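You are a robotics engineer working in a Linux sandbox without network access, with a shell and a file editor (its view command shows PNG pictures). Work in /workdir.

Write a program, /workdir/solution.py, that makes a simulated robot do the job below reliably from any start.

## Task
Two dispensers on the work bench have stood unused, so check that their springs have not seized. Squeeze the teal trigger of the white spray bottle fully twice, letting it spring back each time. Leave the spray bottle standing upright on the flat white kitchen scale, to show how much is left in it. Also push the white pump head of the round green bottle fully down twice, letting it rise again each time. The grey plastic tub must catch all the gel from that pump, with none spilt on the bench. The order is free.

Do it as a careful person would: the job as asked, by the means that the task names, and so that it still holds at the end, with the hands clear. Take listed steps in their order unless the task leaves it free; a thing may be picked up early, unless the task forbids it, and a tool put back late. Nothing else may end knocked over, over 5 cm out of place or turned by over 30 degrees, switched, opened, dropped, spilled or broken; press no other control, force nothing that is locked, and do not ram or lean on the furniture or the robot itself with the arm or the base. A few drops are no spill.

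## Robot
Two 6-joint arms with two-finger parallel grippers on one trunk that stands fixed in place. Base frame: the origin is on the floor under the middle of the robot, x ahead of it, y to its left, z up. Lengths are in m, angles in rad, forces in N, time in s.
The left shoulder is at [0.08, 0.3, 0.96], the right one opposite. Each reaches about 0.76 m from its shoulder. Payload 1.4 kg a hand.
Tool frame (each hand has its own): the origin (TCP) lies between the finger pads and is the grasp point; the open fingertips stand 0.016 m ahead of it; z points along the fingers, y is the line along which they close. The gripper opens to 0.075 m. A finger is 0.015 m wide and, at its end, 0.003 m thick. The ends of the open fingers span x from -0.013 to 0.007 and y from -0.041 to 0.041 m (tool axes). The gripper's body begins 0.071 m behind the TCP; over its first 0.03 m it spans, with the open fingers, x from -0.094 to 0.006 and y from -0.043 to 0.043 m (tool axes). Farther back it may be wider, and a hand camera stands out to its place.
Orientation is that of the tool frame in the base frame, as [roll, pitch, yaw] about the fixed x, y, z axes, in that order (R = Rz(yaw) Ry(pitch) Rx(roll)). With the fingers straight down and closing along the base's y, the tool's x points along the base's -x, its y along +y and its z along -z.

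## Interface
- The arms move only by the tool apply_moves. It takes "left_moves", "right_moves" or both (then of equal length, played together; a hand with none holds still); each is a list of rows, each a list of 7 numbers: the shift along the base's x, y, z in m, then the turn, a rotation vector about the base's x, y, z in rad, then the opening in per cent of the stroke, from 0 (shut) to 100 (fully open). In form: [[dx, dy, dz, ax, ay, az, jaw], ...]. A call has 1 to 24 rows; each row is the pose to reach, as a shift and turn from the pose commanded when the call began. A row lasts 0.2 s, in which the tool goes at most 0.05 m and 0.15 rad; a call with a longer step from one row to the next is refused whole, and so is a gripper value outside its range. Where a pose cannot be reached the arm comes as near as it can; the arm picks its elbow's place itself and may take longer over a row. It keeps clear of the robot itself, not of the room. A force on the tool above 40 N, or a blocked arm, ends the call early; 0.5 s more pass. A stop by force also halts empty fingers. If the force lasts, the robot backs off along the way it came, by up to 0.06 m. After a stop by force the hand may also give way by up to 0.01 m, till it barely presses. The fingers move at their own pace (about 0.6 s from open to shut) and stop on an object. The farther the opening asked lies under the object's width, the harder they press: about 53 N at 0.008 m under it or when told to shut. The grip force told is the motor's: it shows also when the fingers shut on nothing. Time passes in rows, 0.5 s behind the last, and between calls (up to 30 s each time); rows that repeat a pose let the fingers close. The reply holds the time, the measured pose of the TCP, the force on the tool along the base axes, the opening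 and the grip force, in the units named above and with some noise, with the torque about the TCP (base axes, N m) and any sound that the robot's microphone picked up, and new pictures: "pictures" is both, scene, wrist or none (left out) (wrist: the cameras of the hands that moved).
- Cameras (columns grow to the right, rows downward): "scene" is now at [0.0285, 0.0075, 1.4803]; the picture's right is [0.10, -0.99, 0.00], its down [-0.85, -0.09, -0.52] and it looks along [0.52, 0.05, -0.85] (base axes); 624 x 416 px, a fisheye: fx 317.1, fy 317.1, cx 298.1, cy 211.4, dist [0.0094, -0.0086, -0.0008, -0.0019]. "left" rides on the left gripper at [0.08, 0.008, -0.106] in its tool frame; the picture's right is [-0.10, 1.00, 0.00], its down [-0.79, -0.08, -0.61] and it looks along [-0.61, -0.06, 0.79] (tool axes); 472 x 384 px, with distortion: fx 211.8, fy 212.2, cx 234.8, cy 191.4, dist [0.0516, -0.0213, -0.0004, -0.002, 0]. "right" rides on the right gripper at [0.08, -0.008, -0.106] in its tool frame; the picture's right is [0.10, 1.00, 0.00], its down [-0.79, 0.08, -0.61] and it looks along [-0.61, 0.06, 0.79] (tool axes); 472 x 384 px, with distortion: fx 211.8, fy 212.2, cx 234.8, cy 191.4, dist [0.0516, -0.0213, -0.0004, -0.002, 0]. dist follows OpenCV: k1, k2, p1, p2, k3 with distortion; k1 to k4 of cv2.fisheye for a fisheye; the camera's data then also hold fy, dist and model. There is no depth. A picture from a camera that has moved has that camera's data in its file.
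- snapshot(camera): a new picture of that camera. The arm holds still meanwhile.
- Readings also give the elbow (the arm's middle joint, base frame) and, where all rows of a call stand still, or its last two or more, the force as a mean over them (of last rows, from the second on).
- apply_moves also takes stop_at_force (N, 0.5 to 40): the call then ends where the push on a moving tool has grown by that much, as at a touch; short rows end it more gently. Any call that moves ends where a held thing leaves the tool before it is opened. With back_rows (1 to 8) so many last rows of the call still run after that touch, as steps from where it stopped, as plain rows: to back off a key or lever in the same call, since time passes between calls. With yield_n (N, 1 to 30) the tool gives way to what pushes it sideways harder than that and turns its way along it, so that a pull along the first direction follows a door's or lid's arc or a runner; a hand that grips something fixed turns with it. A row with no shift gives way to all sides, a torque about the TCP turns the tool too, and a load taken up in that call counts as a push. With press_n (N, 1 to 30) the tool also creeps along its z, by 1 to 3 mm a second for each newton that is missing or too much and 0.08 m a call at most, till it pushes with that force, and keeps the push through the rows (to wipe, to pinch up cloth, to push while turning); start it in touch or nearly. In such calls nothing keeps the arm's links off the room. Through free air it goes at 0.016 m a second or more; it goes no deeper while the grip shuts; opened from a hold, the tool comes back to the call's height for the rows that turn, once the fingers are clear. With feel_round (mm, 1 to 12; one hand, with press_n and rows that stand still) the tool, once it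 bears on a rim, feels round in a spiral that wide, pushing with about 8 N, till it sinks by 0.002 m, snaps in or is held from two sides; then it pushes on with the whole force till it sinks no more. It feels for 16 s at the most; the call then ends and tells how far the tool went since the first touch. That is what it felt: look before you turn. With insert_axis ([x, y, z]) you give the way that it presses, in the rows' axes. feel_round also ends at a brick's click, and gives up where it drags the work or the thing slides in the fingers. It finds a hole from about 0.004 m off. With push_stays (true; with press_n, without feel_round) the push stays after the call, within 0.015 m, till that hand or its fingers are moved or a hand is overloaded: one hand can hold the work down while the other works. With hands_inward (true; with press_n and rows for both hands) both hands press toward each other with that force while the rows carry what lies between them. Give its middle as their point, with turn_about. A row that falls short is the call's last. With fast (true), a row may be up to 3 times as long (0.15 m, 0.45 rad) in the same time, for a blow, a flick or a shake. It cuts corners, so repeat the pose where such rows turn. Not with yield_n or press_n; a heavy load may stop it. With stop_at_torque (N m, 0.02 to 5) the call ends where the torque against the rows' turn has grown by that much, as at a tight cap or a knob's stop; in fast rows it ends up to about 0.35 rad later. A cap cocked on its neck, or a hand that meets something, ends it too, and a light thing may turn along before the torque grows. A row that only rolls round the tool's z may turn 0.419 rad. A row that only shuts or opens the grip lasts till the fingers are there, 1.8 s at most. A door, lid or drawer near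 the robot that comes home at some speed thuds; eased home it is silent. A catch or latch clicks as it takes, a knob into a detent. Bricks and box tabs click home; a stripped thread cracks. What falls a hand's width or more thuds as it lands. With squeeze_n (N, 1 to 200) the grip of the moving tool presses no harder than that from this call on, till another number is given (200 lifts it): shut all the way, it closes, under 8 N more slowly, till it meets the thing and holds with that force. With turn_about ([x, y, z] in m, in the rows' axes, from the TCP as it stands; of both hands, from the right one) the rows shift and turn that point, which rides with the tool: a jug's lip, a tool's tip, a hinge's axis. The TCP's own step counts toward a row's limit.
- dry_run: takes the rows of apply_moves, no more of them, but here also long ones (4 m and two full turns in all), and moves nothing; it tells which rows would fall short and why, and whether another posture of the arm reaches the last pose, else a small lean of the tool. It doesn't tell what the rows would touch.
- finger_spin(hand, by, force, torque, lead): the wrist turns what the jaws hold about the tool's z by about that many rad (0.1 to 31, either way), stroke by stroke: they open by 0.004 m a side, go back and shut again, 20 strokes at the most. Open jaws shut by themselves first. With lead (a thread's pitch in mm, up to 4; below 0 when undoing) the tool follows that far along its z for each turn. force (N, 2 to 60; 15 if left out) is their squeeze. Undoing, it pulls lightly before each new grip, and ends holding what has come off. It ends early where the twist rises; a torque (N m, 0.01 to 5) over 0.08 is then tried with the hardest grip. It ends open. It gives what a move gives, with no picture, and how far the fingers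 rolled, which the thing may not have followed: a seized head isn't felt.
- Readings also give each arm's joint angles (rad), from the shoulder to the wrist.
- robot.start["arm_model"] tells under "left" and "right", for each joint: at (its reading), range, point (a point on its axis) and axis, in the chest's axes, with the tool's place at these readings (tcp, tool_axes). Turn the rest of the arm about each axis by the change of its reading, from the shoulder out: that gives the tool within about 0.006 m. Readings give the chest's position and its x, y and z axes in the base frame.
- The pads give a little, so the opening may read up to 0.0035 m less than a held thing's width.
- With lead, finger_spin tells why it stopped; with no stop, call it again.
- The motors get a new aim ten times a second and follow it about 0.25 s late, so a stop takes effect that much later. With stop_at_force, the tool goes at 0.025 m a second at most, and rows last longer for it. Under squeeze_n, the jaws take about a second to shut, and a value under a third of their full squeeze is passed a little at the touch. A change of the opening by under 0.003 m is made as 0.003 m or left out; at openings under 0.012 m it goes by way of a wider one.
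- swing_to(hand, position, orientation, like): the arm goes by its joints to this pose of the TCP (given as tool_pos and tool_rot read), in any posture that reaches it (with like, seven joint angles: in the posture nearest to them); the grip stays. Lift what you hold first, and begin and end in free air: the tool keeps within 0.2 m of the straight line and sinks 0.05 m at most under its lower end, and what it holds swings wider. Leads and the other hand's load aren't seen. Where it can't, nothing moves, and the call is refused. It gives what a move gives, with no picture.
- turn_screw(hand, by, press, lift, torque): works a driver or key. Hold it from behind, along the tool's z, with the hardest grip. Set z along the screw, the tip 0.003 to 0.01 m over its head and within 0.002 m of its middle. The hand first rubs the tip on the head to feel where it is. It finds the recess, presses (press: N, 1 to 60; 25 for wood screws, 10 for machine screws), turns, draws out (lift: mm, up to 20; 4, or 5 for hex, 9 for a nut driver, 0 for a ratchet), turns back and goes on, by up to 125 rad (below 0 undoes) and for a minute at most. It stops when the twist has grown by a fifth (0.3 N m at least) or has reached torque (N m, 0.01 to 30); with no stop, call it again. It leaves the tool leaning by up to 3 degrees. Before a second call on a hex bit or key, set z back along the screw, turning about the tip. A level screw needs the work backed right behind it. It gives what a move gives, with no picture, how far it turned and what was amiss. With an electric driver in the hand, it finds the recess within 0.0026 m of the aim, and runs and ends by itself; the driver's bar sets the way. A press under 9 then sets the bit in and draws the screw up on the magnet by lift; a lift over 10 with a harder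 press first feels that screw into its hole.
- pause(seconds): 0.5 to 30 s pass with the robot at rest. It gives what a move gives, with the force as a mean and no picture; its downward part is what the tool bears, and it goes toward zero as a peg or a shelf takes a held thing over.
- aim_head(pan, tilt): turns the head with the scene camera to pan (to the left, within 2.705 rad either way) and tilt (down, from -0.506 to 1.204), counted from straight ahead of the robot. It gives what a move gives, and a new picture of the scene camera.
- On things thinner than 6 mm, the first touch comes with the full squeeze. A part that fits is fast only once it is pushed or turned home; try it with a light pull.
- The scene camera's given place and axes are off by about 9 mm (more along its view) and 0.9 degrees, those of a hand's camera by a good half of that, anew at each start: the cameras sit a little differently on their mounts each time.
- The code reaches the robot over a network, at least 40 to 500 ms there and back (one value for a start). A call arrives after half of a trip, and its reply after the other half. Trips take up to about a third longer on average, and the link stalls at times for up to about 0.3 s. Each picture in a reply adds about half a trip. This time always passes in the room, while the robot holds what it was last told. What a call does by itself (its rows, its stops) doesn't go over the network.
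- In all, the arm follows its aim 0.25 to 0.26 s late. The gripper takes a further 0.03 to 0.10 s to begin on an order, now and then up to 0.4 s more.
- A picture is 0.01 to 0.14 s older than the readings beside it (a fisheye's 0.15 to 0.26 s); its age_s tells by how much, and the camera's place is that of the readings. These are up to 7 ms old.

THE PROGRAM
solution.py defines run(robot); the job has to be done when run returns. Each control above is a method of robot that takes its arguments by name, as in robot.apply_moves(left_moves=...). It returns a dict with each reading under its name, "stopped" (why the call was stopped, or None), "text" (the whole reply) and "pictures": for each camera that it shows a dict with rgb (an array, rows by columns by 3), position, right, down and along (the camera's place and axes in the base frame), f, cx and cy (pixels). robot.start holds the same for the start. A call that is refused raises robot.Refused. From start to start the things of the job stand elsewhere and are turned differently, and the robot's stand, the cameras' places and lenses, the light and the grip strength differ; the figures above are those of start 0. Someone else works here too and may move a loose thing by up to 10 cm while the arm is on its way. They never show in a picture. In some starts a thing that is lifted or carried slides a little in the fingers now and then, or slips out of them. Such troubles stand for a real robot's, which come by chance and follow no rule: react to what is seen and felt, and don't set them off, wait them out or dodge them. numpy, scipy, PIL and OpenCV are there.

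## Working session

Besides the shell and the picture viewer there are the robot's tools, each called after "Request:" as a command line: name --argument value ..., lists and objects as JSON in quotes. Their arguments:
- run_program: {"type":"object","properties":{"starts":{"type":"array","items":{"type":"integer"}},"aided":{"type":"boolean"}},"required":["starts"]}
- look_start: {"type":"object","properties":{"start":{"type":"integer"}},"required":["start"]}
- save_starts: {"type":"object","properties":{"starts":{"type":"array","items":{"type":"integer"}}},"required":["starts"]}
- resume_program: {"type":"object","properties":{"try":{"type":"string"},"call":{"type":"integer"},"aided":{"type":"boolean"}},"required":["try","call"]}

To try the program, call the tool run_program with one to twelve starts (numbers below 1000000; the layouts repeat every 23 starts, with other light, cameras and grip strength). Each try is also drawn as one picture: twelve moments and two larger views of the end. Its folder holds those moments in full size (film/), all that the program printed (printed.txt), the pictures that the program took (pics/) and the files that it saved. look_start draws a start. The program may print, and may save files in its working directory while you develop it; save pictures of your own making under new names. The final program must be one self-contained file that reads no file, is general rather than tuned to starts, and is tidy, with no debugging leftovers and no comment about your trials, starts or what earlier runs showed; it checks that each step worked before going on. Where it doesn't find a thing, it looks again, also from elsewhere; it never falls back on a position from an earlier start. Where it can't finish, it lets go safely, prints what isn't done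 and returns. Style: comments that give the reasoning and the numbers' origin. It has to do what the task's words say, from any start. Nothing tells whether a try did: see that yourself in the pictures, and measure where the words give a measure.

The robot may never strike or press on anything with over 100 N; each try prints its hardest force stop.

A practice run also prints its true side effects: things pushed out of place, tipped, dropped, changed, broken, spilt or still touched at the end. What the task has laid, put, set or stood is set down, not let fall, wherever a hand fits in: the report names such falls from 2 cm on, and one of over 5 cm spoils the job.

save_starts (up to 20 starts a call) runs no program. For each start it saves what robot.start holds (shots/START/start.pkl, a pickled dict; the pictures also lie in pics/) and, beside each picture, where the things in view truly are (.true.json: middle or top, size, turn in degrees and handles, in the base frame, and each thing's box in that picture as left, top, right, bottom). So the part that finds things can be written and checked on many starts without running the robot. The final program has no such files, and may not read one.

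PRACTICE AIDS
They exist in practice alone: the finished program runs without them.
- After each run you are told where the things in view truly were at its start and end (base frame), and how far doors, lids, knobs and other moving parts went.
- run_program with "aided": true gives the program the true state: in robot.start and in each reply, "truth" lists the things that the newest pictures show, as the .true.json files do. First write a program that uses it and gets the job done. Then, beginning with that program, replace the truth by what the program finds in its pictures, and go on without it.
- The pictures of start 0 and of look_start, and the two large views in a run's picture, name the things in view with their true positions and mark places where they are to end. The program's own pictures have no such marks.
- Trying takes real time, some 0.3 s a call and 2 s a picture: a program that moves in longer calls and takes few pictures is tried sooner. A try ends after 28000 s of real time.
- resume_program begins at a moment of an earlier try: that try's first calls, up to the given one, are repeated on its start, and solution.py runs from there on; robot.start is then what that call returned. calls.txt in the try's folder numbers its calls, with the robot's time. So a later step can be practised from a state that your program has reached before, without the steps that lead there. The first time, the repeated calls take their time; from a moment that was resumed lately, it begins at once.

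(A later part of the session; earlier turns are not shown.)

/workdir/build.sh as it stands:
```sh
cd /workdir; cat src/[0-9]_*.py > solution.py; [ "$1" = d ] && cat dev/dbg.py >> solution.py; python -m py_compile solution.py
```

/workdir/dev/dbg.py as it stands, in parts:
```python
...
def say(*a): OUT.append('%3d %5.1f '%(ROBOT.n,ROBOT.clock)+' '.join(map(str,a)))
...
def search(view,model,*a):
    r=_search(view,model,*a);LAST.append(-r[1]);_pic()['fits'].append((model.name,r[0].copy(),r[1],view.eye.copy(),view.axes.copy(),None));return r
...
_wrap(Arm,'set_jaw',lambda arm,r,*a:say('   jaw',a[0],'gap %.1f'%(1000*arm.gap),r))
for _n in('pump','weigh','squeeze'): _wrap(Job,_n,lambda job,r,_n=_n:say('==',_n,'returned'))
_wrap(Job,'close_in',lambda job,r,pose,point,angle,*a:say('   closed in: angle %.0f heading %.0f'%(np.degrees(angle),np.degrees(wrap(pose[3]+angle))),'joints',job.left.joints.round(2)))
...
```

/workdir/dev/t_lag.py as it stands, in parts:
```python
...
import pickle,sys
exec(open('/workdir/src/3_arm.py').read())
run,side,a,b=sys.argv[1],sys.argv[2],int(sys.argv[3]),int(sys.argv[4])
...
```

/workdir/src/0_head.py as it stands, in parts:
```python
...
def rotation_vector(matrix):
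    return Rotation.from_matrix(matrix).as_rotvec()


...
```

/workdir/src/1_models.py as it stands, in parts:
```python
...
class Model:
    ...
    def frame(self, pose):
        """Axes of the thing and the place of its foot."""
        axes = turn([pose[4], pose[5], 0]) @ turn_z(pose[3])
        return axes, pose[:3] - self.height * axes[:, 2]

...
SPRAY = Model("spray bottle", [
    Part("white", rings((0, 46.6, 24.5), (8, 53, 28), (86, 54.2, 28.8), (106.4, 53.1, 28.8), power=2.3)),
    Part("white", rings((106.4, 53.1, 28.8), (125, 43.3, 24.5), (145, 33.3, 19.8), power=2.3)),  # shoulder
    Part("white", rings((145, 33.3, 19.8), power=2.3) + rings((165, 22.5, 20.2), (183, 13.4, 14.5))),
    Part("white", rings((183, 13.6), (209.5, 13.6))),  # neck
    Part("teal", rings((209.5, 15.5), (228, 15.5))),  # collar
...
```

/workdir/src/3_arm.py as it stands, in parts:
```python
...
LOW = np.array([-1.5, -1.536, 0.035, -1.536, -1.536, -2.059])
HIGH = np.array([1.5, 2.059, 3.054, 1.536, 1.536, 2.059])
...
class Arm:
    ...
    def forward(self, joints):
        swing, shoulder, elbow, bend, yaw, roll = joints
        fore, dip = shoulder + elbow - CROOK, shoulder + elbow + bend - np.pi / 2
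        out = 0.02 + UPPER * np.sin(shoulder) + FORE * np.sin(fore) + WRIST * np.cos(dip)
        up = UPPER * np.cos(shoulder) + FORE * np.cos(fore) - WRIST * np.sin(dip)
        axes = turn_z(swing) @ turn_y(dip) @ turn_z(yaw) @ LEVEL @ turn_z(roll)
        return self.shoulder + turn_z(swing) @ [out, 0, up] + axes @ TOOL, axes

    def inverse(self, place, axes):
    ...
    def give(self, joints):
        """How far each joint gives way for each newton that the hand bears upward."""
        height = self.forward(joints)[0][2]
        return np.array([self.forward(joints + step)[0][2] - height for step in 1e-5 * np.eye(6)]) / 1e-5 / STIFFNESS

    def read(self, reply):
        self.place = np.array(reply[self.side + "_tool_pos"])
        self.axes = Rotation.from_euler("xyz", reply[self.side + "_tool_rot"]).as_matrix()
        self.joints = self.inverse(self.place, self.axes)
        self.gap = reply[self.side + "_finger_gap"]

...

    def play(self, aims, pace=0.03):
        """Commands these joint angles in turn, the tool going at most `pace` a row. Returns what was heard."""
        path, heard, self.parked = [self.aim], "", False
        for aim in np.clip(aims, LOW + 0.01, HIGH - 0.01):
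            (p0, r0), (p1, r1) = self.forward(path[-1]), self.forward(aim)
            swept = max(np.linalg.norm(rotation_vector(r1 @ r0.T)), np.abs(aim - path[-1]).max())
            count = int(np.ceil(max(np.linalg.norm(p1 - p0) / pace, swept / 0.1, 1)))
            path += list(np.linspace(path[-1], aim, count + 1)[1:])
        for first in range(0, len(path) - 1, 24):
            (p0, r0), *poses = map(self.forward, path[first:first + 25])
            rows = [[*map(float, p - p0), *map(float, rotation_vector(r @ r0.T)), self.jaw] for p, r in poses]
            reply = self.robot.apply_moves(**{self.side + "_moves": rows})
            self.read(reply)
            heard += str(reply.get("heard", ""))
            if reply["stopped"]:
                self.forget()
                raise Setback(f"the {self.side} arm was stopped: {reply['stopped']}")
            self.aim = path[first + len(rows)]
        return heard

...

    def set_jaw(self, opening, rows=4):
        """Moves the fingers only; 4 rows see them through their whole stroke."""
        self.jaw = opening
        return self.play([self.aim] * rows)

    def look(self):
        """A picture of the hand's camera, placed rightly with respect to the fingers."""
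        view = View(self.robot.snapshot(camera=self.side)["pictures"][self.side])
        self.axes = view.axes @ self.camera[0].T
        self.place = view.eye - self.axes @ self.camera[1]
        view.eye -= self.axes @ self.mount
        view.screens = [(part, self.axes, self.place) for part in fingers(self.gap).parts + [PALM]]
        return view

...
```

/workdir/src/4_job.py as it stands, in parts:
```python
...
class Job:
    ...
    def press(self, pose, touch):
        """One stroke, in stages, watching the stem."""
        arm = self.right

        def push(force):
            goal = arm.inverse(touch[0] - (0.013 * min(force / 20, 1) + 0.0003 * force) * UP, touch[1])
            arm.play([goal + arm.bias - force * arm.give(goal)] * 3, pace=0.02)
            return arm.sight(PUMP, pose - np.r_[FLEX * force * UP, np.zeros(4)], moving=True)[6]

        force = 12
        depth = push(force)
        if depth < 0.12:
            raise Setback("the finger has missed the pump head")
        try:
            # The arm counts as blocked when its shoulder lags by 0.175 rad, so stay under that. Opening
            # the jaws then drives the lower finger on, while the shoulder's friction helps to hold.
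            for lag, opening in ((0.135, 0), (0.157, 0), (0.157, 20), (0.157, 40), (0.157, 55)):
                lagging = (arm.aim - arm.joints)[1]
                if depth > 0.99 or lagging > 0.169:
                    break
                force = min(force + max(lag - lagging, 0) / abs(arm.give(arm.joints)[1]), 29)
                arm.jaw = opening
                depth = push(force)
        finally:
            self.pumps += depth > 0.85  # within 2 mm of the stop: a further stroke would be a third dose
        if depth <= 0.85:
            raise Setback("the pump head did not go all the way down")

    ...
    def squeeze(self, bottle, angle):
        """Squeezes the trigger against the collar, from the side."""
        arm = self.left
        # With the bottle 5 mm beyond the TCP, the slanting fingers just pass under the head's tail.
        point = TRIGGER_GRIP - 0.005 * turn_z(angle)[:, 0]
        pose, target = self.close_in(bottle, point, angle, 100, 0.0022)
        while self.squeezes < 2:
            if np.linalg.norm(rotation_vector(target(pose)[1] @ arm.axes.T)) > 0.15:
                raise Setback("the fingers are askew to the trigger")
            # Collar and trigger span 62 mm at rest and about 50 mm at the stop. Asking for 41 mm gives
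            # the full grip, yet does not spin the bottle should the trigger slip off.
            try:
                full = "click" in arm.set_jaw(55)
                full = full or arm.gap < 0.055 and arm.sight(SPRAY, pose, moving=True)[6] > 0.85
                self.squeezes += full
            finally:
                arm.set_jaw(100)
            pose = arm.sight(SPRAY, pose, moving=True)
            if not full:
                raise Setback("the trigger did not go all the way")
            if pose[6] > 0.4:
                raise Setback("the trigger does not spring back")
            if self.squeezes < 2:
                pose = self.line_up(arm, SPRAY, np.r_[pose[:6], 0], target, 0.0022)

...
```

Request:
run_program --starts '[1,23]' --aided true

```text
start 1: the program crashed; ended at 144 s after 121 calls; force stops 0; side effects: spray does not stay where it was left; picture: runs/021_start1/film.png
truly, at the start (base frame, m): spray bottle middle [0.511, 0.033, 0.995], turned 171.0 degrees; kitchen scale pan top [0.598, 0.26, 0.878], turned -90.0 degrees; stain gel pump middle [0.642, -0.15, 1.038], slid to -0.0 (shut 0.0, open 0.013); kitchen scale middle [0.58, 0.26, 0.869], turned -90.0 degrees; drip tub middle [0.62, -0.2, 0.91], turned 90.0 degrees; stain gel pump bottle middle [0.62, -0.15, 0.934], turned 90.0 degrees; sponge middle [0.75, 0.32, 0.876]; soap end middle [0.78, 0.13, 0.867], turned 60.0 degrees; face cloth middle [0.58, 0.679, 0.863], its own corners [[0.671, 0.572, 0.863], [0.688, 0.768, 0.863], [0.492, 0.783, 0.863], [0.472, 0.59, 0.864]], 100% lying open
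truly, at the end (base frame, m): spray bottle trigger middle [0.617, 0.219, 1.103], turned to -0.0 degrees (shut 0.0, open 20.0); spray bottle middle [0.599, 0.25, 1.013], turned 120.0 degrees; stain gel pump middle [0.641, -0.15, 1.038], slid to -0.0 (shut 0.0, open 0.013); kitchen scale middle [0.58, 0.26, 0.869], turned -90.0 degrees; sponge middle [0.75, 0.32, 0.876]; soap end middle [0.78, 0.13, 0.867], turned 60.0 degrees; enamel bowl middle [0.87, 0.23, 0.888], turned 90.0 degrees; drip tub middle [0.62, -0.2, 0.91], turned 90.0 degrees; stain gel pump bottle middle [0.62, -0.15, 0.934], turned 90.0 degrees; dosing cup middle [0.87, 0.4, 0.898], turned -90.0 degrees; dosing cup middle [0.87, 0.53, 0.898], turned -90.0 degrees
truly, parts that move: stain gel pump slides from 0 (shut) to 13 (open) mm: -0 at the start, -0 to 13 on the way, -0 at the end; spray bottle trigger turns from 0 (shut) to 20 (open) degrees: -0 at the start, -0 to 20 on the way, -0 at the end; kitchen scale tare button slides from 0 (shut) to 2 (open) mm: -0 at the start, -0 to -0 on the way, -0 at the end; bobble remover switch turns from 0 (shut) to 50 (open) degrees: -0 at the start, -0 to -0 on the way, -0 at the end
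Traceback (most recent call last):
  File "solution.py", line 967, in run
    try: _run(ROBOT)
         ~~~~^^^^^^^
  File "solution.py", line 888, in run
    job.attempt(job.spray_step, job.left)
    ~~~~~~~~~~~^^^^^^^^^^^^^^^^^^^^^^^^^^
  File "solution.py", line 875, in attempt
    action()
    ~~~~~~^^
  File "solution.py", line 737, in spray_step
    self.squeeze(bottle, angle)
    ~~~~~~~~~~~~^^^^^^^^^^^^^^^
  File "solution.py", line 945, in f
    after(self,r,*a,**k);return r
    ~~~~~^^^^^^^^^^^^^^^
TypeError: <lambda>() takes from 2 to 3 positional arguments but 4 were given

start 23: the program crashed; ended at 156 s after 113 calls; force stops 0; side effects: none; picture: runs/021_start23/film.png
truly, at the start (base frame, m): spray bottle trigger middle [0.504, 0.043, 1.085], turned to -0.0 degrees (shut 0.0, open 20.0); spray bottle middle [0.532, 0.066, 0.995], turned 39.0 degrees; kitchen scale pan top [0.548, 0.26, 0.878], turned -90.0 degrees; stain gel pump middle [0.592, -0.15, 1.038], slid to -0.0 (shut 0.0, open 0.013); kitchen scale tare button middle [0.444, 0.205, 0.879], slid to -0.0 (shut 0.0, open 0.002); kitchen scale middle [0.53, 0.26, 0.869], turned -90.0 degrees; drip tub middle [0.57, -0.2, 0.91], turned 90.0 degrees; sponge middle [0.7, 0.32, 0.876]; stain gel pump bottle middle [0.57, -0.15, 0.934], turned 90.0 degrees; soap end middle [0.73, 0.13, 0.867], turned 60.0 degrees; face cloth middle [0.53, 0.679, 0.863], its own corners [[0.621, 0.572, 0.863], [0.638, 0.768, 0.863], [0.442, 0.783, 0.863], [0.422, 0.59, 0.864]], 100% lying open; enamel bowl middle [0.82, 0.23, 0.888], turned 90.0 degrees; docket pad middle [0.72, -0.42, 0.864], turned -90.0 degrees; dosing cup middle [0.82, 0.4, 0.898], turned -90.0 degrees; soap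 end middle [0.76, 0.06, 0.863], turned 110.0 degrees
truly, at the end (base frame, m): spray bottle trigger middle [0.507, 0.237, 1.103], turned to -0.0 degrees (shut 0.0, open 20.0); spray bottle middle [0.538, 0.256, 1.013], turned 31.0 degrees; stain gel pump middle [0.592, -0.15, 1.038], slid to -0.0 (shut 0.0, open 0.013); kitchen scale middle [0.53, 0.26, 0.869], turned -90.0 degrees; sponge middle [0.7, 0.32, 0.876]; soap end middle [0.73, 0.13, 0.867], turned 60.0 degrees; stain gel pump bottle middle [0.57, -0.15, 0.934], turned 90.0 degrees; drip tub middle [0.57, -0.2, 0.91], turned 90.0 degrees; enamel bowl middle [0.82, 0.23, 0.888], turned 90.0 degrees
truly, parts that move: spray bottle trigger turns from 0 (shut) to 20 (open) degrees: -0 at the start, -0 to 20 on the way, -0 at the end; stain gel pump slides from 0 (shut) to 13 (open) mm: -0 at the start, -0 to 13 on the way, -0 at the end; kitchen scale tare button slides from 0 (shut) to 2 (open) mm: -0 at the start, -0 to -0 on the way, -0 at the end; bobble remover switch turns from 0 (shut) to 50 (open) degrees: -0 at the start, -0 to -0 on the way, -0 at the end
Traceback (most recent call last):
  File "solution.py", line 967, in run
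    try: _run(ROBOT)
         ~~~~^^^^^^^
  File "solution.py", line 888, in run
    job.attempt(job.spray_step, job.left)
    ~~~~~~~~~~~^^^^^^^^^^^^^^^^^^^^^^^^^^
  File "solution.py", line 875, in attempt
    action()
    ~~~~~~^^
  File "solution.py", line 737, in spray_step
    self.squeeze(bottle, angle)
    ~~~~~~~~~~~~^^^^^^^^^^^^^^^
  File "solution.py", line 945, in f
    after(self,r,*a,**k);return r
    ~~~~~^^^^^^^^^^^^^^^
TypeError: <lambda>() takes from 2 to 3 positional arguments but 4 were given
```

```bash
cd /workdir; sed -i "s/lambda job,r,_n=_n:say/lambda job,r,*a,_n=_n:say/" dev/dbg.py; sh build.sh d; cat > tr.sh <<'E'
# compact trace
for r in "$@"; do echo "## $r"; sed -e 's/true \[[^]]*\]//' -e 's/  */ /g' /workdir/runs/$r/trace.txt | cut -c1-190; done
E
sh tr.sh 021_start1 | tail -n +12
```

```text
 17 22.6 sight pump [0.93 0.9 ] yaw 0 tilt 0 | off [ -15 5 26 -42 -14 -145] trav 0.02/-0.00 tcp [ -2.6 0.3 214.5] gap 0.0 lag -0.001
 18 22.6 scene [0.78 0.82] 
 pump yaw 0 tilt 0 | off [-6 21 4 13 10 10] trav 0.00/-0.00 
 tub yaw 0 tilt 0 | off [-6 24 8 2 6 5] trav 0.00/0.00
 18 22.6 over tub 0.033
 20 25.6 sight pump [0.94 0.93] yaw 0 tilt 0 | off [ -18 5 17 -34 -14 -144] trav 0.45/0.45 tcp [ -1.9 0.6 184.3] gap 0.0 lag 0.069
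 22 28.1 sight pump [0.93 0.93] yaw 0 tilt 0 | off [ -19 5 9 -34 -10 -137] trav 0.75/0.77 tcp [ -1. 1.1 180.1] gap 0.0 lag 0.130
 24 30.2 sight pump [0.89 0.95] yaw 0 tilt 0 | off [ -20 6 6 -35 -8 -136] trav 0.87/0.91 tcp [ -0.7 1.2 178.3] gap 0.0 lag 0.154
 26 32.0 sight pump [0.91 0.93] yaw 0 tilt 0 | off [ -19 6 6 -35 -6 -135] trav 0.92/0.95 tcp [ -0.8 1.7 185.2] gap 12.4 lag 0.170
 30 36.5 sight pump [0.91 0.9 ] yaw 0 tilt 0 | off [ -16 5 27 -47 -13 -146] trav 0.01/-0.00 tcp [ -4.1 0.9 216.2] gap 0.0 lag -0.011
 31 36.5 scene [0.8 0.83] 
 pump yaw 0 tilt 0 | off [-6 21 4 12 15 13] trav 0.00/-0.00 
 tub yaw 0 tilt 0 | off [-6 24 8 3 7 6] trav 0.00/0.00
 31 36.5 over tub 0.033
 33 39.7 sight pump [0.93 0.94] yaw 0 tilt 0 | off [ -19 5 18 -40 -13 -144] trav 0.40/0.39 tcp [ -1.9 1.1 185.2] gap 0.0 lag 0.069
 35 42.2 sight pump [0.92 0.93] yaw 0 tilt 0 | off [ -19 5 11 -39 -10 -141] trav 0.70/0.72 tcp [ -1.2 1.6 180.8] gap 0.0 lag 0.128
 37 44.2 sight pump [0.88 0.92] yaw 0 tilt 0 | off [ -20 5 7 -40 -7 -137] trav 0.87/0.91 tcp [ -0.8 1.8 178.4] gap 0.0 lag 0.153
 39 46.1 sight pump [0.95 0.94] yaw 0 tilt 0 | off [ -19 5 6 -40 -6 -136] trav 0.95/0.98 tcp [ -0.8 2.2 184.8] gap 12.4 lag 0.168
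 41 48.2 sight pump [0.95 0.96] yaw 0 tilt 0 | off [ -18 5 5 -43 -5 -136] trav 0.95/1.00 tcp [ -1. 2.7 192.3] gap 27.8 lag 0.174
 45 52.6 sight pump [0.95 0.95] yaw 0 tilt 0 | off [ -16 5 28 -47 -12 -148] trav 0.01/-0.00 tcp [ -1. 1.5 215.8] gap 0.0 lag -0.025
 45 52.6 == pump returned
 50 60.1 scene [-0.87 -0.98] 
 spray yaw -9 tilt 0 | off [-8 18 5 21 7 3] trav 0.00/-0.00 
 scale yaw 0 tilt 0 | off [-8 23 9 6 7 -1] trav 0.00/0.00
 50 60.1 foot on pan [ -89. -230. -20.] lean [-0. 3.]
 53 66.3 sight spray [0.91 0.89] yaw -9 tilt 0 | off [-13 2 6 -8 -79 -8] trav 0.00/-0.00 tcp [-118.9 12.1 222.4] gap 75.0 
 56 69.8 sight spray [0.78 0.79] yaw -9 tilt 0 | off [-11 -1 5 6 -76 -3] trav 0.00/-0.00 tcp [-75.7 4.4 199.1] gap 75.0 
 59 72.5 sight spray [0.69 0.7 ] yaw -9 tilt 0 | off [ -8 1 5 8 -73 8] trav 0.00/-0.00 tcp [-42.3 -2.2 188.6] gap 75.0 
 62 74.9 sight spray [0.7 0.7] yaw -9 tilt 0 | off [ -8 2 6 14 -74 11] trav 0.00/-0.00 tcp [-39.7 -0.7 186.3] gap 75.0 
 65 77.2 sight spray [0.7 0.69] yaw -9 tilt 0 | off [ -8 2 6 10 -73 13] trav 0.00/-0.00 tcp [-39.3 0.1 190.3] gap 75.0 
 68 79.9 sight spray [0.41 0.44] yaw -9 tilt 0 | off [ -6 1 7 10 -71 11] trav 0.00/-0.00 tcp [ -0.8 -0.6 193.6] gap 75.0 
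 71 82.2 sight spray [0.44 0.46] yaw -9 tilt 0 | off [ -6 1 7 8 -70 8] trav 0.00/-0.00 tcp [ 0.2 -1. 192.2] gap 75.0 
 71 82.2 closed in: angle 0 heading -8 joints [-0.71 0.2 2.09 -0.73 0.56 -0.07]
 72 84.6 jaw 0 gap 32.2 
 73 89.5 carried [0. 0. 0.] load 0.0 lag [-0.006 0.011 -0.022 0.021 -0.039 -0.034] q [-0.23 0.44 1.79 -0.67 -1.18 -0.05] z 1.057 gap 32.2
 76 93.1 carried [0. 0. 0.038] load 9.1 lag [-0. -0.068 -0.052 -0.103 -0.001 -0.001] q [-0.22 0.4 1.68 -0.52 -1.21 -0.06] z 1.092 gap 32.2
 77 93.1 scene [0.91 1. ] 
 spray yaw -82 tilt 2 | off [-8 21 8 25 13 29] trav 0.00/-0.00 
 scale yaw 0 tilt 0 | off [-8 22 8 2 4 1] trav 0.00/0.00
 77 93.1 foot on pan [ -89. -226. 15.] lean [ 9. 28.]
 79 97.6 carried [0.083 0.227 0.002] load 7.7 lag [-0.002 -0.045 -0.029 -0.103 0.007 0.001] q [ 0.23 0.45 1.62 -0.55 -1.21 -0.07] z 1.095 gap 32.2
 80 97.6 scene [0.85 1. ] 
 spray yaw -56 tilt 1 | off [-9 22 8 36 1 -8] trav 0.00/-0.00 
 scale yaw 0 tilt 0 | off [-9 22 10 7 12 1] trav 0.00/0.00
 80 97.6 foot on pan [ 6. 1. 17.] lean [-12. -10.]
 82 101.3 set down: floor 1.078 z 1.074
 83 103.6 jaw 100 gap 75.0 
 83 103.6 == [ 0.50266043 0.05141975 1.07973536 -0.1361602 0.00710049 0.00253821 0. ] returned
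 87 110.1 scene [0.83 1. ] 
 spray yaw -57 tilt 0 | off [-11 20 10 13 21 -11] trav 0.00/-0.00 
 scale yaw 0 tilt 0 | off [-10 22 11 9 15 2] trav 0.00/0.00
 87 110.1 foot on pan [-1. -2. -1.] lean [ 6. -13.]
 90 114.7 sight spray [0.83 0.84] yaw -57 tilt 0 | off [ -4 2 2 39 -68 -35] trav 0.00/-0.00 tcp [ -8.1 -121.1 238. ] gap 75.0 
 93 118.0 sight spray [0.78 0.76] yaw -57 tilt 0 | off [ -4 3 1 9 -67 -35] trav 0.00/-0.00 tcp [ 18. -78.3 211.1] gap 75.0 
 96 120.9 sight spray [0.83 0.83] yaw -57 tilt 0 | off [ -4 3 2 -15 -68 -33] trav 0.00/-0.00 tcp [ 14.8 -43.3 201.2] gap 75.0 
 99 123.2 sight spray [0.86 0.86] yaw -57 tilt 0 | off [ -5 2 3 -13 -70 -32] trav 0.00/-0.00 tcp [ 13.8 -43.2 204.7] gap 75.0 
102 125.6 sight spray [0.81 0.81] yaw -57 tilt 0 | off [ -5 1 3 -16 -68 -32] trav 0.00/-0.00 tcp [ 12.9 -43.8 203.8] gap 75.0 
105 128.3 sight spray [0.76 0.74] yaw -57 tilt 0 | off [ -5 2 2 -25 -66 -32] trav 0.00/-0.00 tcp [ 14.6 -4.2 205.1] gap 75.0 
107 129.8 sight spray [0.75 0.75] yaw -57 tilt 0 | off [ -5 3 2 -21 -65 -31] trav 0.00/-0.00 tcp [ 15.2 -4.3 203.9] gap 75.0 
107 129.8 closed in: angle 90 heading 34 joints [-0.35 0.32 1.81 -0.55 0.9 -0.08]
108 132.0 jaw 55 gap 48.5 click
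109 133.7 jaw 100 gap 75.0 
110 133.7 sight spray [0.75 0.75] yaw -60 tilt 0 | off [ -5 2 2 -1 -63 -32] trav 0.02/-0.00 tcp [ 10.6 -2.3 203. ] gap 75.0 
113 136.4 sight spray [0.8 0.78] yaw -60 tilt 0 | off [ -5 1 3 -7 -62 -32] trav 0.00/-0.00 tcp [ 14.2 -3.6 200.2] gap 75.0 
115 137.9 sight spray [0.79 0.79] yaw -60 tilt 0 | off [ -4 3 3 -5 -65 -31] trav 0.00/-0.00 tcp [ 15.8 -4.4 203.2] gap 75.0 
118 140.2 sight spray [0.74 0.74] yaw -60 tilt 0 | off [ -5 4 3 -2 -64 -32] trav 0.00/-0.00 tcp [ 14.8 -4.5 202.1] gap 75.0 
119 142.5 jaw 55 gap 47.8 click
120 144.1 jaw 100 gap 75.0 
121 144.1 sight spray [0.73 0.73] yaw -60 tilt 0 | off [ -5 3 3 -17 -62 -31] trav 0.08/-0.00 tcp [ 9.1 -3.2 202.9] gap 75.0 
```

```bash
cd /workdir; sed -i "s/lambda job,r,\*a,_n=_n:say/lambda job,r,*a,_n=_n:say/" dev/dbg.py; python - <<'E'
s=open('/workdir/src/4_job.py').read()
s=s.replace("                depth = push(force)\n        finally","                depth = max(depth, push(force))\n        finally")
open('/workdir/src/4_job.py','w').write(s)
E
sh build.sh d; sh tr.sh 021_start23 | grep -v "^ [a-z]* yaw" | sed 's/yaw.*| //' | cut -c1-150
```

```text
## 021_start23
 0 0.0 forget left
 0 0.0 forget right
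 2 1.5 mount left [-0.8 1.6 1.5] [0.99]
 5 6.5 mount right [4.6 1.8 1.3] [0.99]
 8 11.3 scene [-0.87 -0.88] 
 8 11.3 over tub 0.025
 11 19.0 sight pump [0.43 0.82] off [ -9 -3 3 6 -4 -11] trav 0.00/-0.00 tcp [ 31.3 -42.3 255.6] gap 0.0 lag 0.003
 14 22.6 sight pump [0.89 0.9 ] off [ -9 -3 4 3 -2 -10] trav 0.00/-0.00 tcp [ -3.7 0.2 210.5] gap 0.0 lag -0.014
 16 24.4 sight pump [0.86 0.88] off [ -9 -3 4 0 -1 -11] trav -0.01/-0.00 tcp [ -2.6 0.6 214.2] gap 0.0 lag -0.006
 17 24.4 scene [0.89 0.81] 
 17 24.4 over tub 0.026
 19 28.2 sight pump [0.81 0.75] off [ -8 -4 0 -7 -1 -10] trav 0.42/0.44 tcp [ -0.8 0.8 185.2] gap 0.0 lag 0.073
 21 31.0 sight pump [0.8 0.81] off [-9 -4 -6 -8 4 -3] trav 0.82/0.85 tcp [ 0. 1.3 179.6] gap 0.0 lag 0.132
 23 33.4 sight pump [0.74 0.81] off [-9 -5 -9 -8 7 -1] trav 0.94/1.00 tcp [ 0.5 1.5 177.8] gap 0.0 lag 0.149
 25 35.7 sight pump [0.72 0.82] off [ -8 -4 -12 -26 -8 24] trav 1.00/1.00 tcp [ -1.3 0.7 184.9] gap 12.4 lag 0.163
 29 41.0 sight pump [0.86 0.86] off [ -9 -3 4 4 -1 -11] trav -0.01/-0.00 tcp [ -3.3 0.6 212.3] gap 0.0 lag -0.011
 30 41.0 scene [0.83 0.85] 
 30 41.0 over tub 0.026
 32 44.7 sight pump [0.86 0.86] off [ -8 -4 0 -4 -1 -11] trav 0.39/0.41 tcp [ -1.7 0.7 185.5] gap 0.0 lag 0.072
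 34 47.6 sight pump [0.78 0.84] off [-9 -4 -6 -4 4 -4] trav 0.81/0.85 tcp [ -0.9 1.4 179.6] gap 0.0 lag 0.131
 36 50.0 sight pump [0.8 0.79] off [-9 -5 -9 0 7 -1] trav 0.93/0.99 tcp [ -0.5 1.7 177.9] gap 0.0 lag 0.150
 38 52.3 sight pump [0.76 0.84] off [ -9 -5 -13 0 8 0] trav 0.93/1.00 tcp [ -0. 2.3 185.1] gap 12.5 lag 0.159
 40 54.8 sight pump [0.75 0.84] off [ -8 -4 -13 -4 -1 17] trav 0.97/1.00 tcp [ -2.2 2. 192.8] gap 27.8 lag 0.173
 43 58.7 sight pump [0.89 0.87] off [ -9 -3 5 5 1 -11] trav 0.00/-0.00 tcp [ -2.4 2.3 213.8] gap 0.0 lag -0.013
 43 58.7 == pump returned
 48 67.3 scene [-0.92 -0.97] 
 48 67.3 foot on pan [ -15. -191. -23.] lean [-2. 12.]
 51 73.8 sight spray [0.82 0.84] off [ 9 1 -9 -52 41 7] trav 0.00/-0.00 tcp [ -9.2 -104.5 227.1] gap 50.0 
 54 77.5 sight spray [0.75 0.82] off [ 9 1 -8 -106 38 7] trav 0.00/-0.00 tcp [ 3.5 -74.6 194.3] gap 50.0 
 57 80.7 sight spray [0.77 0.8 ] off [ 10 3 -8 -14 31 6] trav 0.00/-0.00 tcp [ -3.1 -39.5 189.6] gap 50.0 
 60 83.7 sight spray [0.82 0.82] off [ 9 3 -8 17 26 6] trav 0.00/-0.00 tcp [ -2.4 -38.5 188.7] gap 50.0 
 62 85.6 sight spray [0.81 0.81] off [ 9 2 -8 25 25 7] trav 0.00/-0.00 tcp [ -2. -39.4 188.8] gap 50.0 
 65 88.7 sight spray [0.64 0.63] off [ 8 3 -9 18 26 6] trav 0.00/-0.00 tcp [ -0.1 1.2 190.7] gap 50.0 
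 65 88.7 closed in: angle 90 heading -49 joints [-0.27 0.28 2.04 -0.72 -0.59 0.03]
 66 91.2 jaw 0 gap 30.2 
 67 93.5 carried [0. 0. 0.] load 0.0 lag [ 0.006 0.01 -0.019 0.034 -0.025 0.02 ] q [-0.16 0.49 1.74 -0.61 -1.18 0.05] z 1.043 gap 30.2
 69 96.5 carried [0. 0. 0.038] load 8.8 lag [ 0.005 -0.066 -0.047 -0.114 -0.018 -0.01 ] q [-0.16 0.45 1.63 -0.46 -1.2 0.06] z 1.079 gap 30.2
 70 96.5 scene [0.9 0.97] 
 70 96.5 foot on pan [ -20. -195. 16.] lean [-7. 23.]
 72 101.1 carried [0.017 0.193 0. ] load 8.6 lag [-0.007 -0.073 -0.017 -0.102 0.003 0.007] q [ 0.23 0.32 1.82 -0.51 -1.2 0.08] z 1.079 gap 30.2
 73 101.1 scene [0.83 1. ] 
 73 101.1 foot on pan [ 5. 1. 18.] lean [-3. -7.]
 75 105.5 set down: floor 1.061 z 1.059
 76 107.7 jaw 66 gap 49.3 
 76 107.7 == [ 0.56541769 0.0642241 1.07785719 3.85407469 -0.00343843 -0.00478626 0. ] returned
 80 114.5 scene [0.89 0.98] 
 80 114.5 foot on pan [-7. -4. 6.] lean [5. 0.]
 82 118.4 sight spray [0.87 0.84] off [ 7 -1 -10 -62 -1 -17] trav 0.00/-0.00 tcp [ 11.6 -112.8 257.5] gap 75.0 
 85 123.8 sight spray [0.79 0.86] off [ 10 0 -8 -7 15 -11] trav 0.00/-0.00 tcp [ 11.7 -81.8 202.4] gap 75.0 
 87 125.6 sight spray [0.79 0.83] off [10 -1 -8 -2 25 -5] trav 0.00/-0.00 tcp [ 12.5 -79.1 207.5] gap 75.0 
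 90 129.3 sight spray [0.85 0.86] off [10 2 -9 13 24 7] trav 0.00/-0.00 tcp [ 15.1 -42.9 201.7] gap 75.0 
 93 132.3 sight spray [0.82 0.81] off [10 4 -8 8 28 8] trav 0.00/-0.00 tcp [ 13.9 -43. 200. ] gap 75.0 
 95 134.1 sight spray [0.84 0.84] off [10 4 -9 15 29 8] trav 0.00/-0.00 tcp [ 12.2 -43.1 202.6] gap 75.0 
 98 137.3 sight spray [0.67 0.67] off [10 1 -9 5 27 6] trav 0.00/-0.00 tcp [ 10.9 -7.3 203.4] gap 75.0 
101 140.2 sight spray [0.63 0.63] off [10 1 -8 6 26 3] trav 0.00/-0.00 tcp [ 12.5 -4.7 199.8] gap 75.0 
104 143.0 sight spray [0.65 0.65] off [10 1 -8 4 26 2] trav 0.00/-0.00 tcp [ 12.5 -4.8 199.8] gap 75.0 
104 143.0 closed in: angle 90 heading -57 joints [ 0.23 0.28 1.89 -0.53 -1.22 0.08]
105 145.6 jaw 55 gap 46.7 click
106 147.5 jaw 100 gap 74.7 
107 147.5 sight spray [0.61 0.6 ] off [10 2 -9 11 27 5] trav 0.05/-0.00 tcp [ 10.4 -1.7 202.3] gap 74.7 
110 150.9 sight spray [0.68 0.66] off [10 3 -9 15 26 7] trav 0.00/-0.00 tcp [ 14.7 -3.9 204.3] gap 74.7 
111 153.5 jaw 55 gap 48.5 click
112 155.4 jaw 100 gap 75.0 
113 155.4 sight spray [0.65 0.62] off [ 10 4 -10 14 28 5] trav -0.07/-0.00 tcp [ 9.5 -1.7 203.4] gap 75.0 
```

View /workdir/runs/021_start1/film.png

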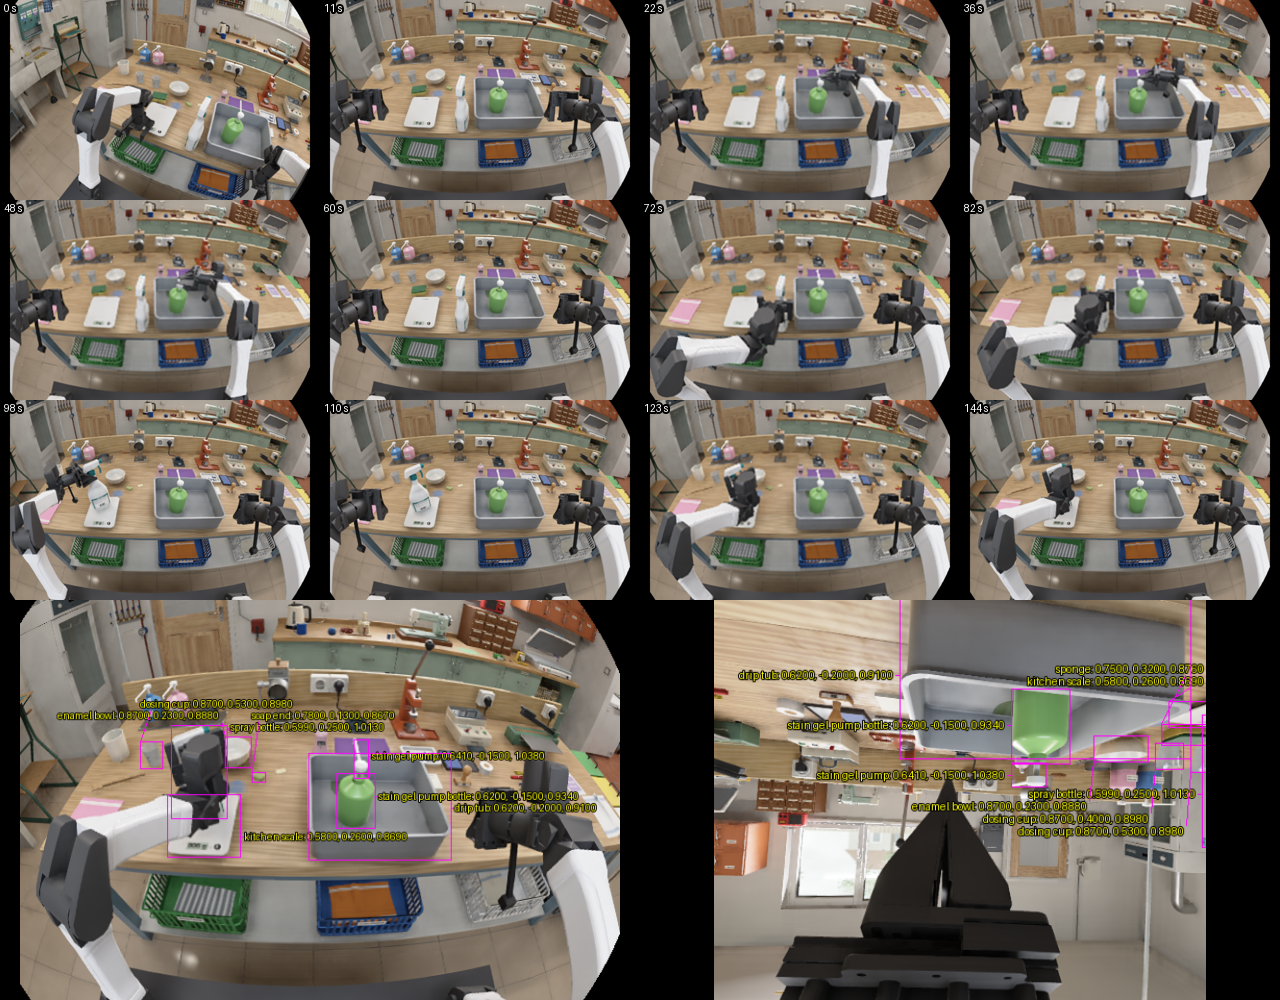

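```bash
cd /workdir; python - <<'E'
s=open('src/3_arm.py').read()
s=s.replace('''    def play(self, aims, pace=0.03):
        """Commands these joint angles in turn, the tool going at most `pace` a row. Returns what was heard."""
''','''    def play(self, aims, pace=0.03, jaws=None):
        """Commands these joint angles in turn, the tool going at most `pace` a row. Returns what was heard.

        `jaws` gives an opening for each aim; the last one stays.
        """
''')
a=s.index("        path, heard, self.parked");b=s.index("            reply = self.robot.apply_moves")
s=s[:a]+'''        path, openings, heard, self.parked = [self.aim], [], "", False
        for aim, self.jaw in zip(np.clip(aims, LOW + 0.01, HIGH - 0.01), jaws or [self.jaw] * len(aims)):
            (p0, r0), (p1, r1) = self.forward(path[-1]), self.forward(aim)
            swept = max(np.linalg.norm(rotation_vector(r1 @ r0.T)), np.abs(aim - path[-1]).max())
            count = int(np.ceil(max(np.linalg.norm(p1 - p0) / pace, swept / 0.1, 1)))
            path += list(np.linspace(path[-1], aim, count + 1)[1:])
            openings += [self.jaw] * count
        for first in range(0, len(openings), 24):
            (p0, r0), *poses = map(self.forward, path[first:first + 25])
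            rows = [[*map(float, p - p0), *map(float, rotation_vector(r @ r0.T)), jaw]
                    for (p, r), jaw in zip(poses, openings[first:])]
'''+s[b:]
s=s.replace("        for aim, self.jaw in zip(","        for aim, jaw in zip(").replace("            openings += [self.jaw] * count\n","            openings += [jaw] * count\n        self.jaw = openings[-1]\n")
a=s.index("    def set_jaw");b=s.index("    def look(self)")
s=s[:a]+'''    def set_jaw(self, opening, shift=np.zeros(3)):
        """Moves the fingers gently, and the hand with them by a small shift. Returns what was heard."""
        step = self.inverse(self.place + shift, self.axes) - self.inverse(self.place, self.axes)
        shares = (0.25, 0.5, 0.75, 1, 1, 1)
        return self.play([self.aim + share * step for share in shares],
                         jaws=[self.jaw + share * (opening - self.jaw) for share in shares])

'''+s[b:]
open('src/3_arm.py','w').write(s)
s=open('src/4_job.py').read()
a=s.index("            for lag, opening in");b=s.index("        finally:\n            self.pumps")
s=s[:a]+'''            for stage in range(6):
                lag = (arm.aim - arm.joints)[1]
                if stage < 2:
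                    force = min(force + ((0.135, 0.156)[stage] - lag) / abs(arm.give(arm.joints)[1]), 29)
                elif lag < 0.171:
                    arm.jaw += 12
                else:
                    break
                before, depth = depth, max(depth, push(force))
                if depth > 0.98 or before > 0.92 and depth < before + 0.005:  # the picture tells it within 0.05
                    break
'''+s[b:]
s=s.replace('''            try:
                full = "click" in arm.set_jaw(55)''','''            follow = -0.006 * SPRAY.frame(pose)[0][:, 0]  # their middle moves back, and so must the hand
            try:
                full = "click" in arm.set_jaw(55, follow)''')
s=s.replace('''            finally:
                arm.set_jaw(100)
''','''            finally:
                arm.set_jaw(100, -follow)
''')
open('src/4_job.py','w').write(s)
s=open('dev/dbg.py').read()
s=s.replace("lambda job,r,*a,_n=_n:say('==',_n,'returned')","lambda job,r,*a,_n=_n:say('==',_n,'returned')")
open('dev/dbg.py','w').write(s)
E
grep -n "_n=_n" dev/dbg.py; sh build.sh d
cat > sum.py <<'E'
import sys,re,glob
# one short block per run: setbacks, pump depths, grips, loads, weak matches
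for pat in sys.argv[1:]:
  for d in sorted(glob.glob(f'/workdir/runs/{pat}*')):
    T=open(d+'/trace.txt').read().split('\n');out=[];low={}
    pump=[];
    for l in T:
        m=re.search(r'sight (\w+) *\[([^\]]*)\]',l)
        if m:
            v=max(map(float,m[2].split()));low[m[1]]=min(low.get(m[1],1),v)
            if m[1]=='pump':
                t=re.search(r'trav (\S+?)(?:/(\S+))? .*lag (\S+)',l) or re.search(r' (\S+)\]() tcp.*lag (\S+)',l)
                if t and float(t[3])>.1: pump.append('%s/%s@%s'%(t[1][:4],t[2],t[3][2:]))
                elif pump and pump[-1]!='|': pump.append('|')
        elif 'SETBACK' in l or 'SOUND' in l or 'MISSING' in l or 'forget' in l and int(l.split()[0])>0: out.append('\n   !! '+' '.join(l.split())+'\n')
        elif 'closed in' in l: out.append('in(%s,%s)'%tuple(re.search(r'angle (\S+) heading (\S+)',l).groups()))
        elif ' jaw ' in l and not 'jaw 100' in l and not 'jaw 66' in l: out.append('gap'+' '.join(l.split()[5:]))
        elif 'carried' in l and 'load 0.0' not in l: out.append('L%s/w%s'%(re.search(r'load (\S+)',l)[1],re.search(r'lag \[([^\]]*)',l)[1].split()[3]))
        elif 'foot on pan' in l: out.append(re.sub(r'[ .]+',' ',re.search(r'pan (\[[^\]]*\])',l)[1]))
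    print(d.split('/')[-1],'calls',T[-2].split()[0],'low',low,'|',open(d+'/printed.txt').read().strip().split('\n')[-1][:100]);print('  pump',' '.join(pump));print('  ',' '.join(out))
E
```

```text
69:for _n in('pump','weigh','squeeze'): _wrap(Job,_n,lambda job,r,*a,_n=_n:say('==',_n,'returned'))
```

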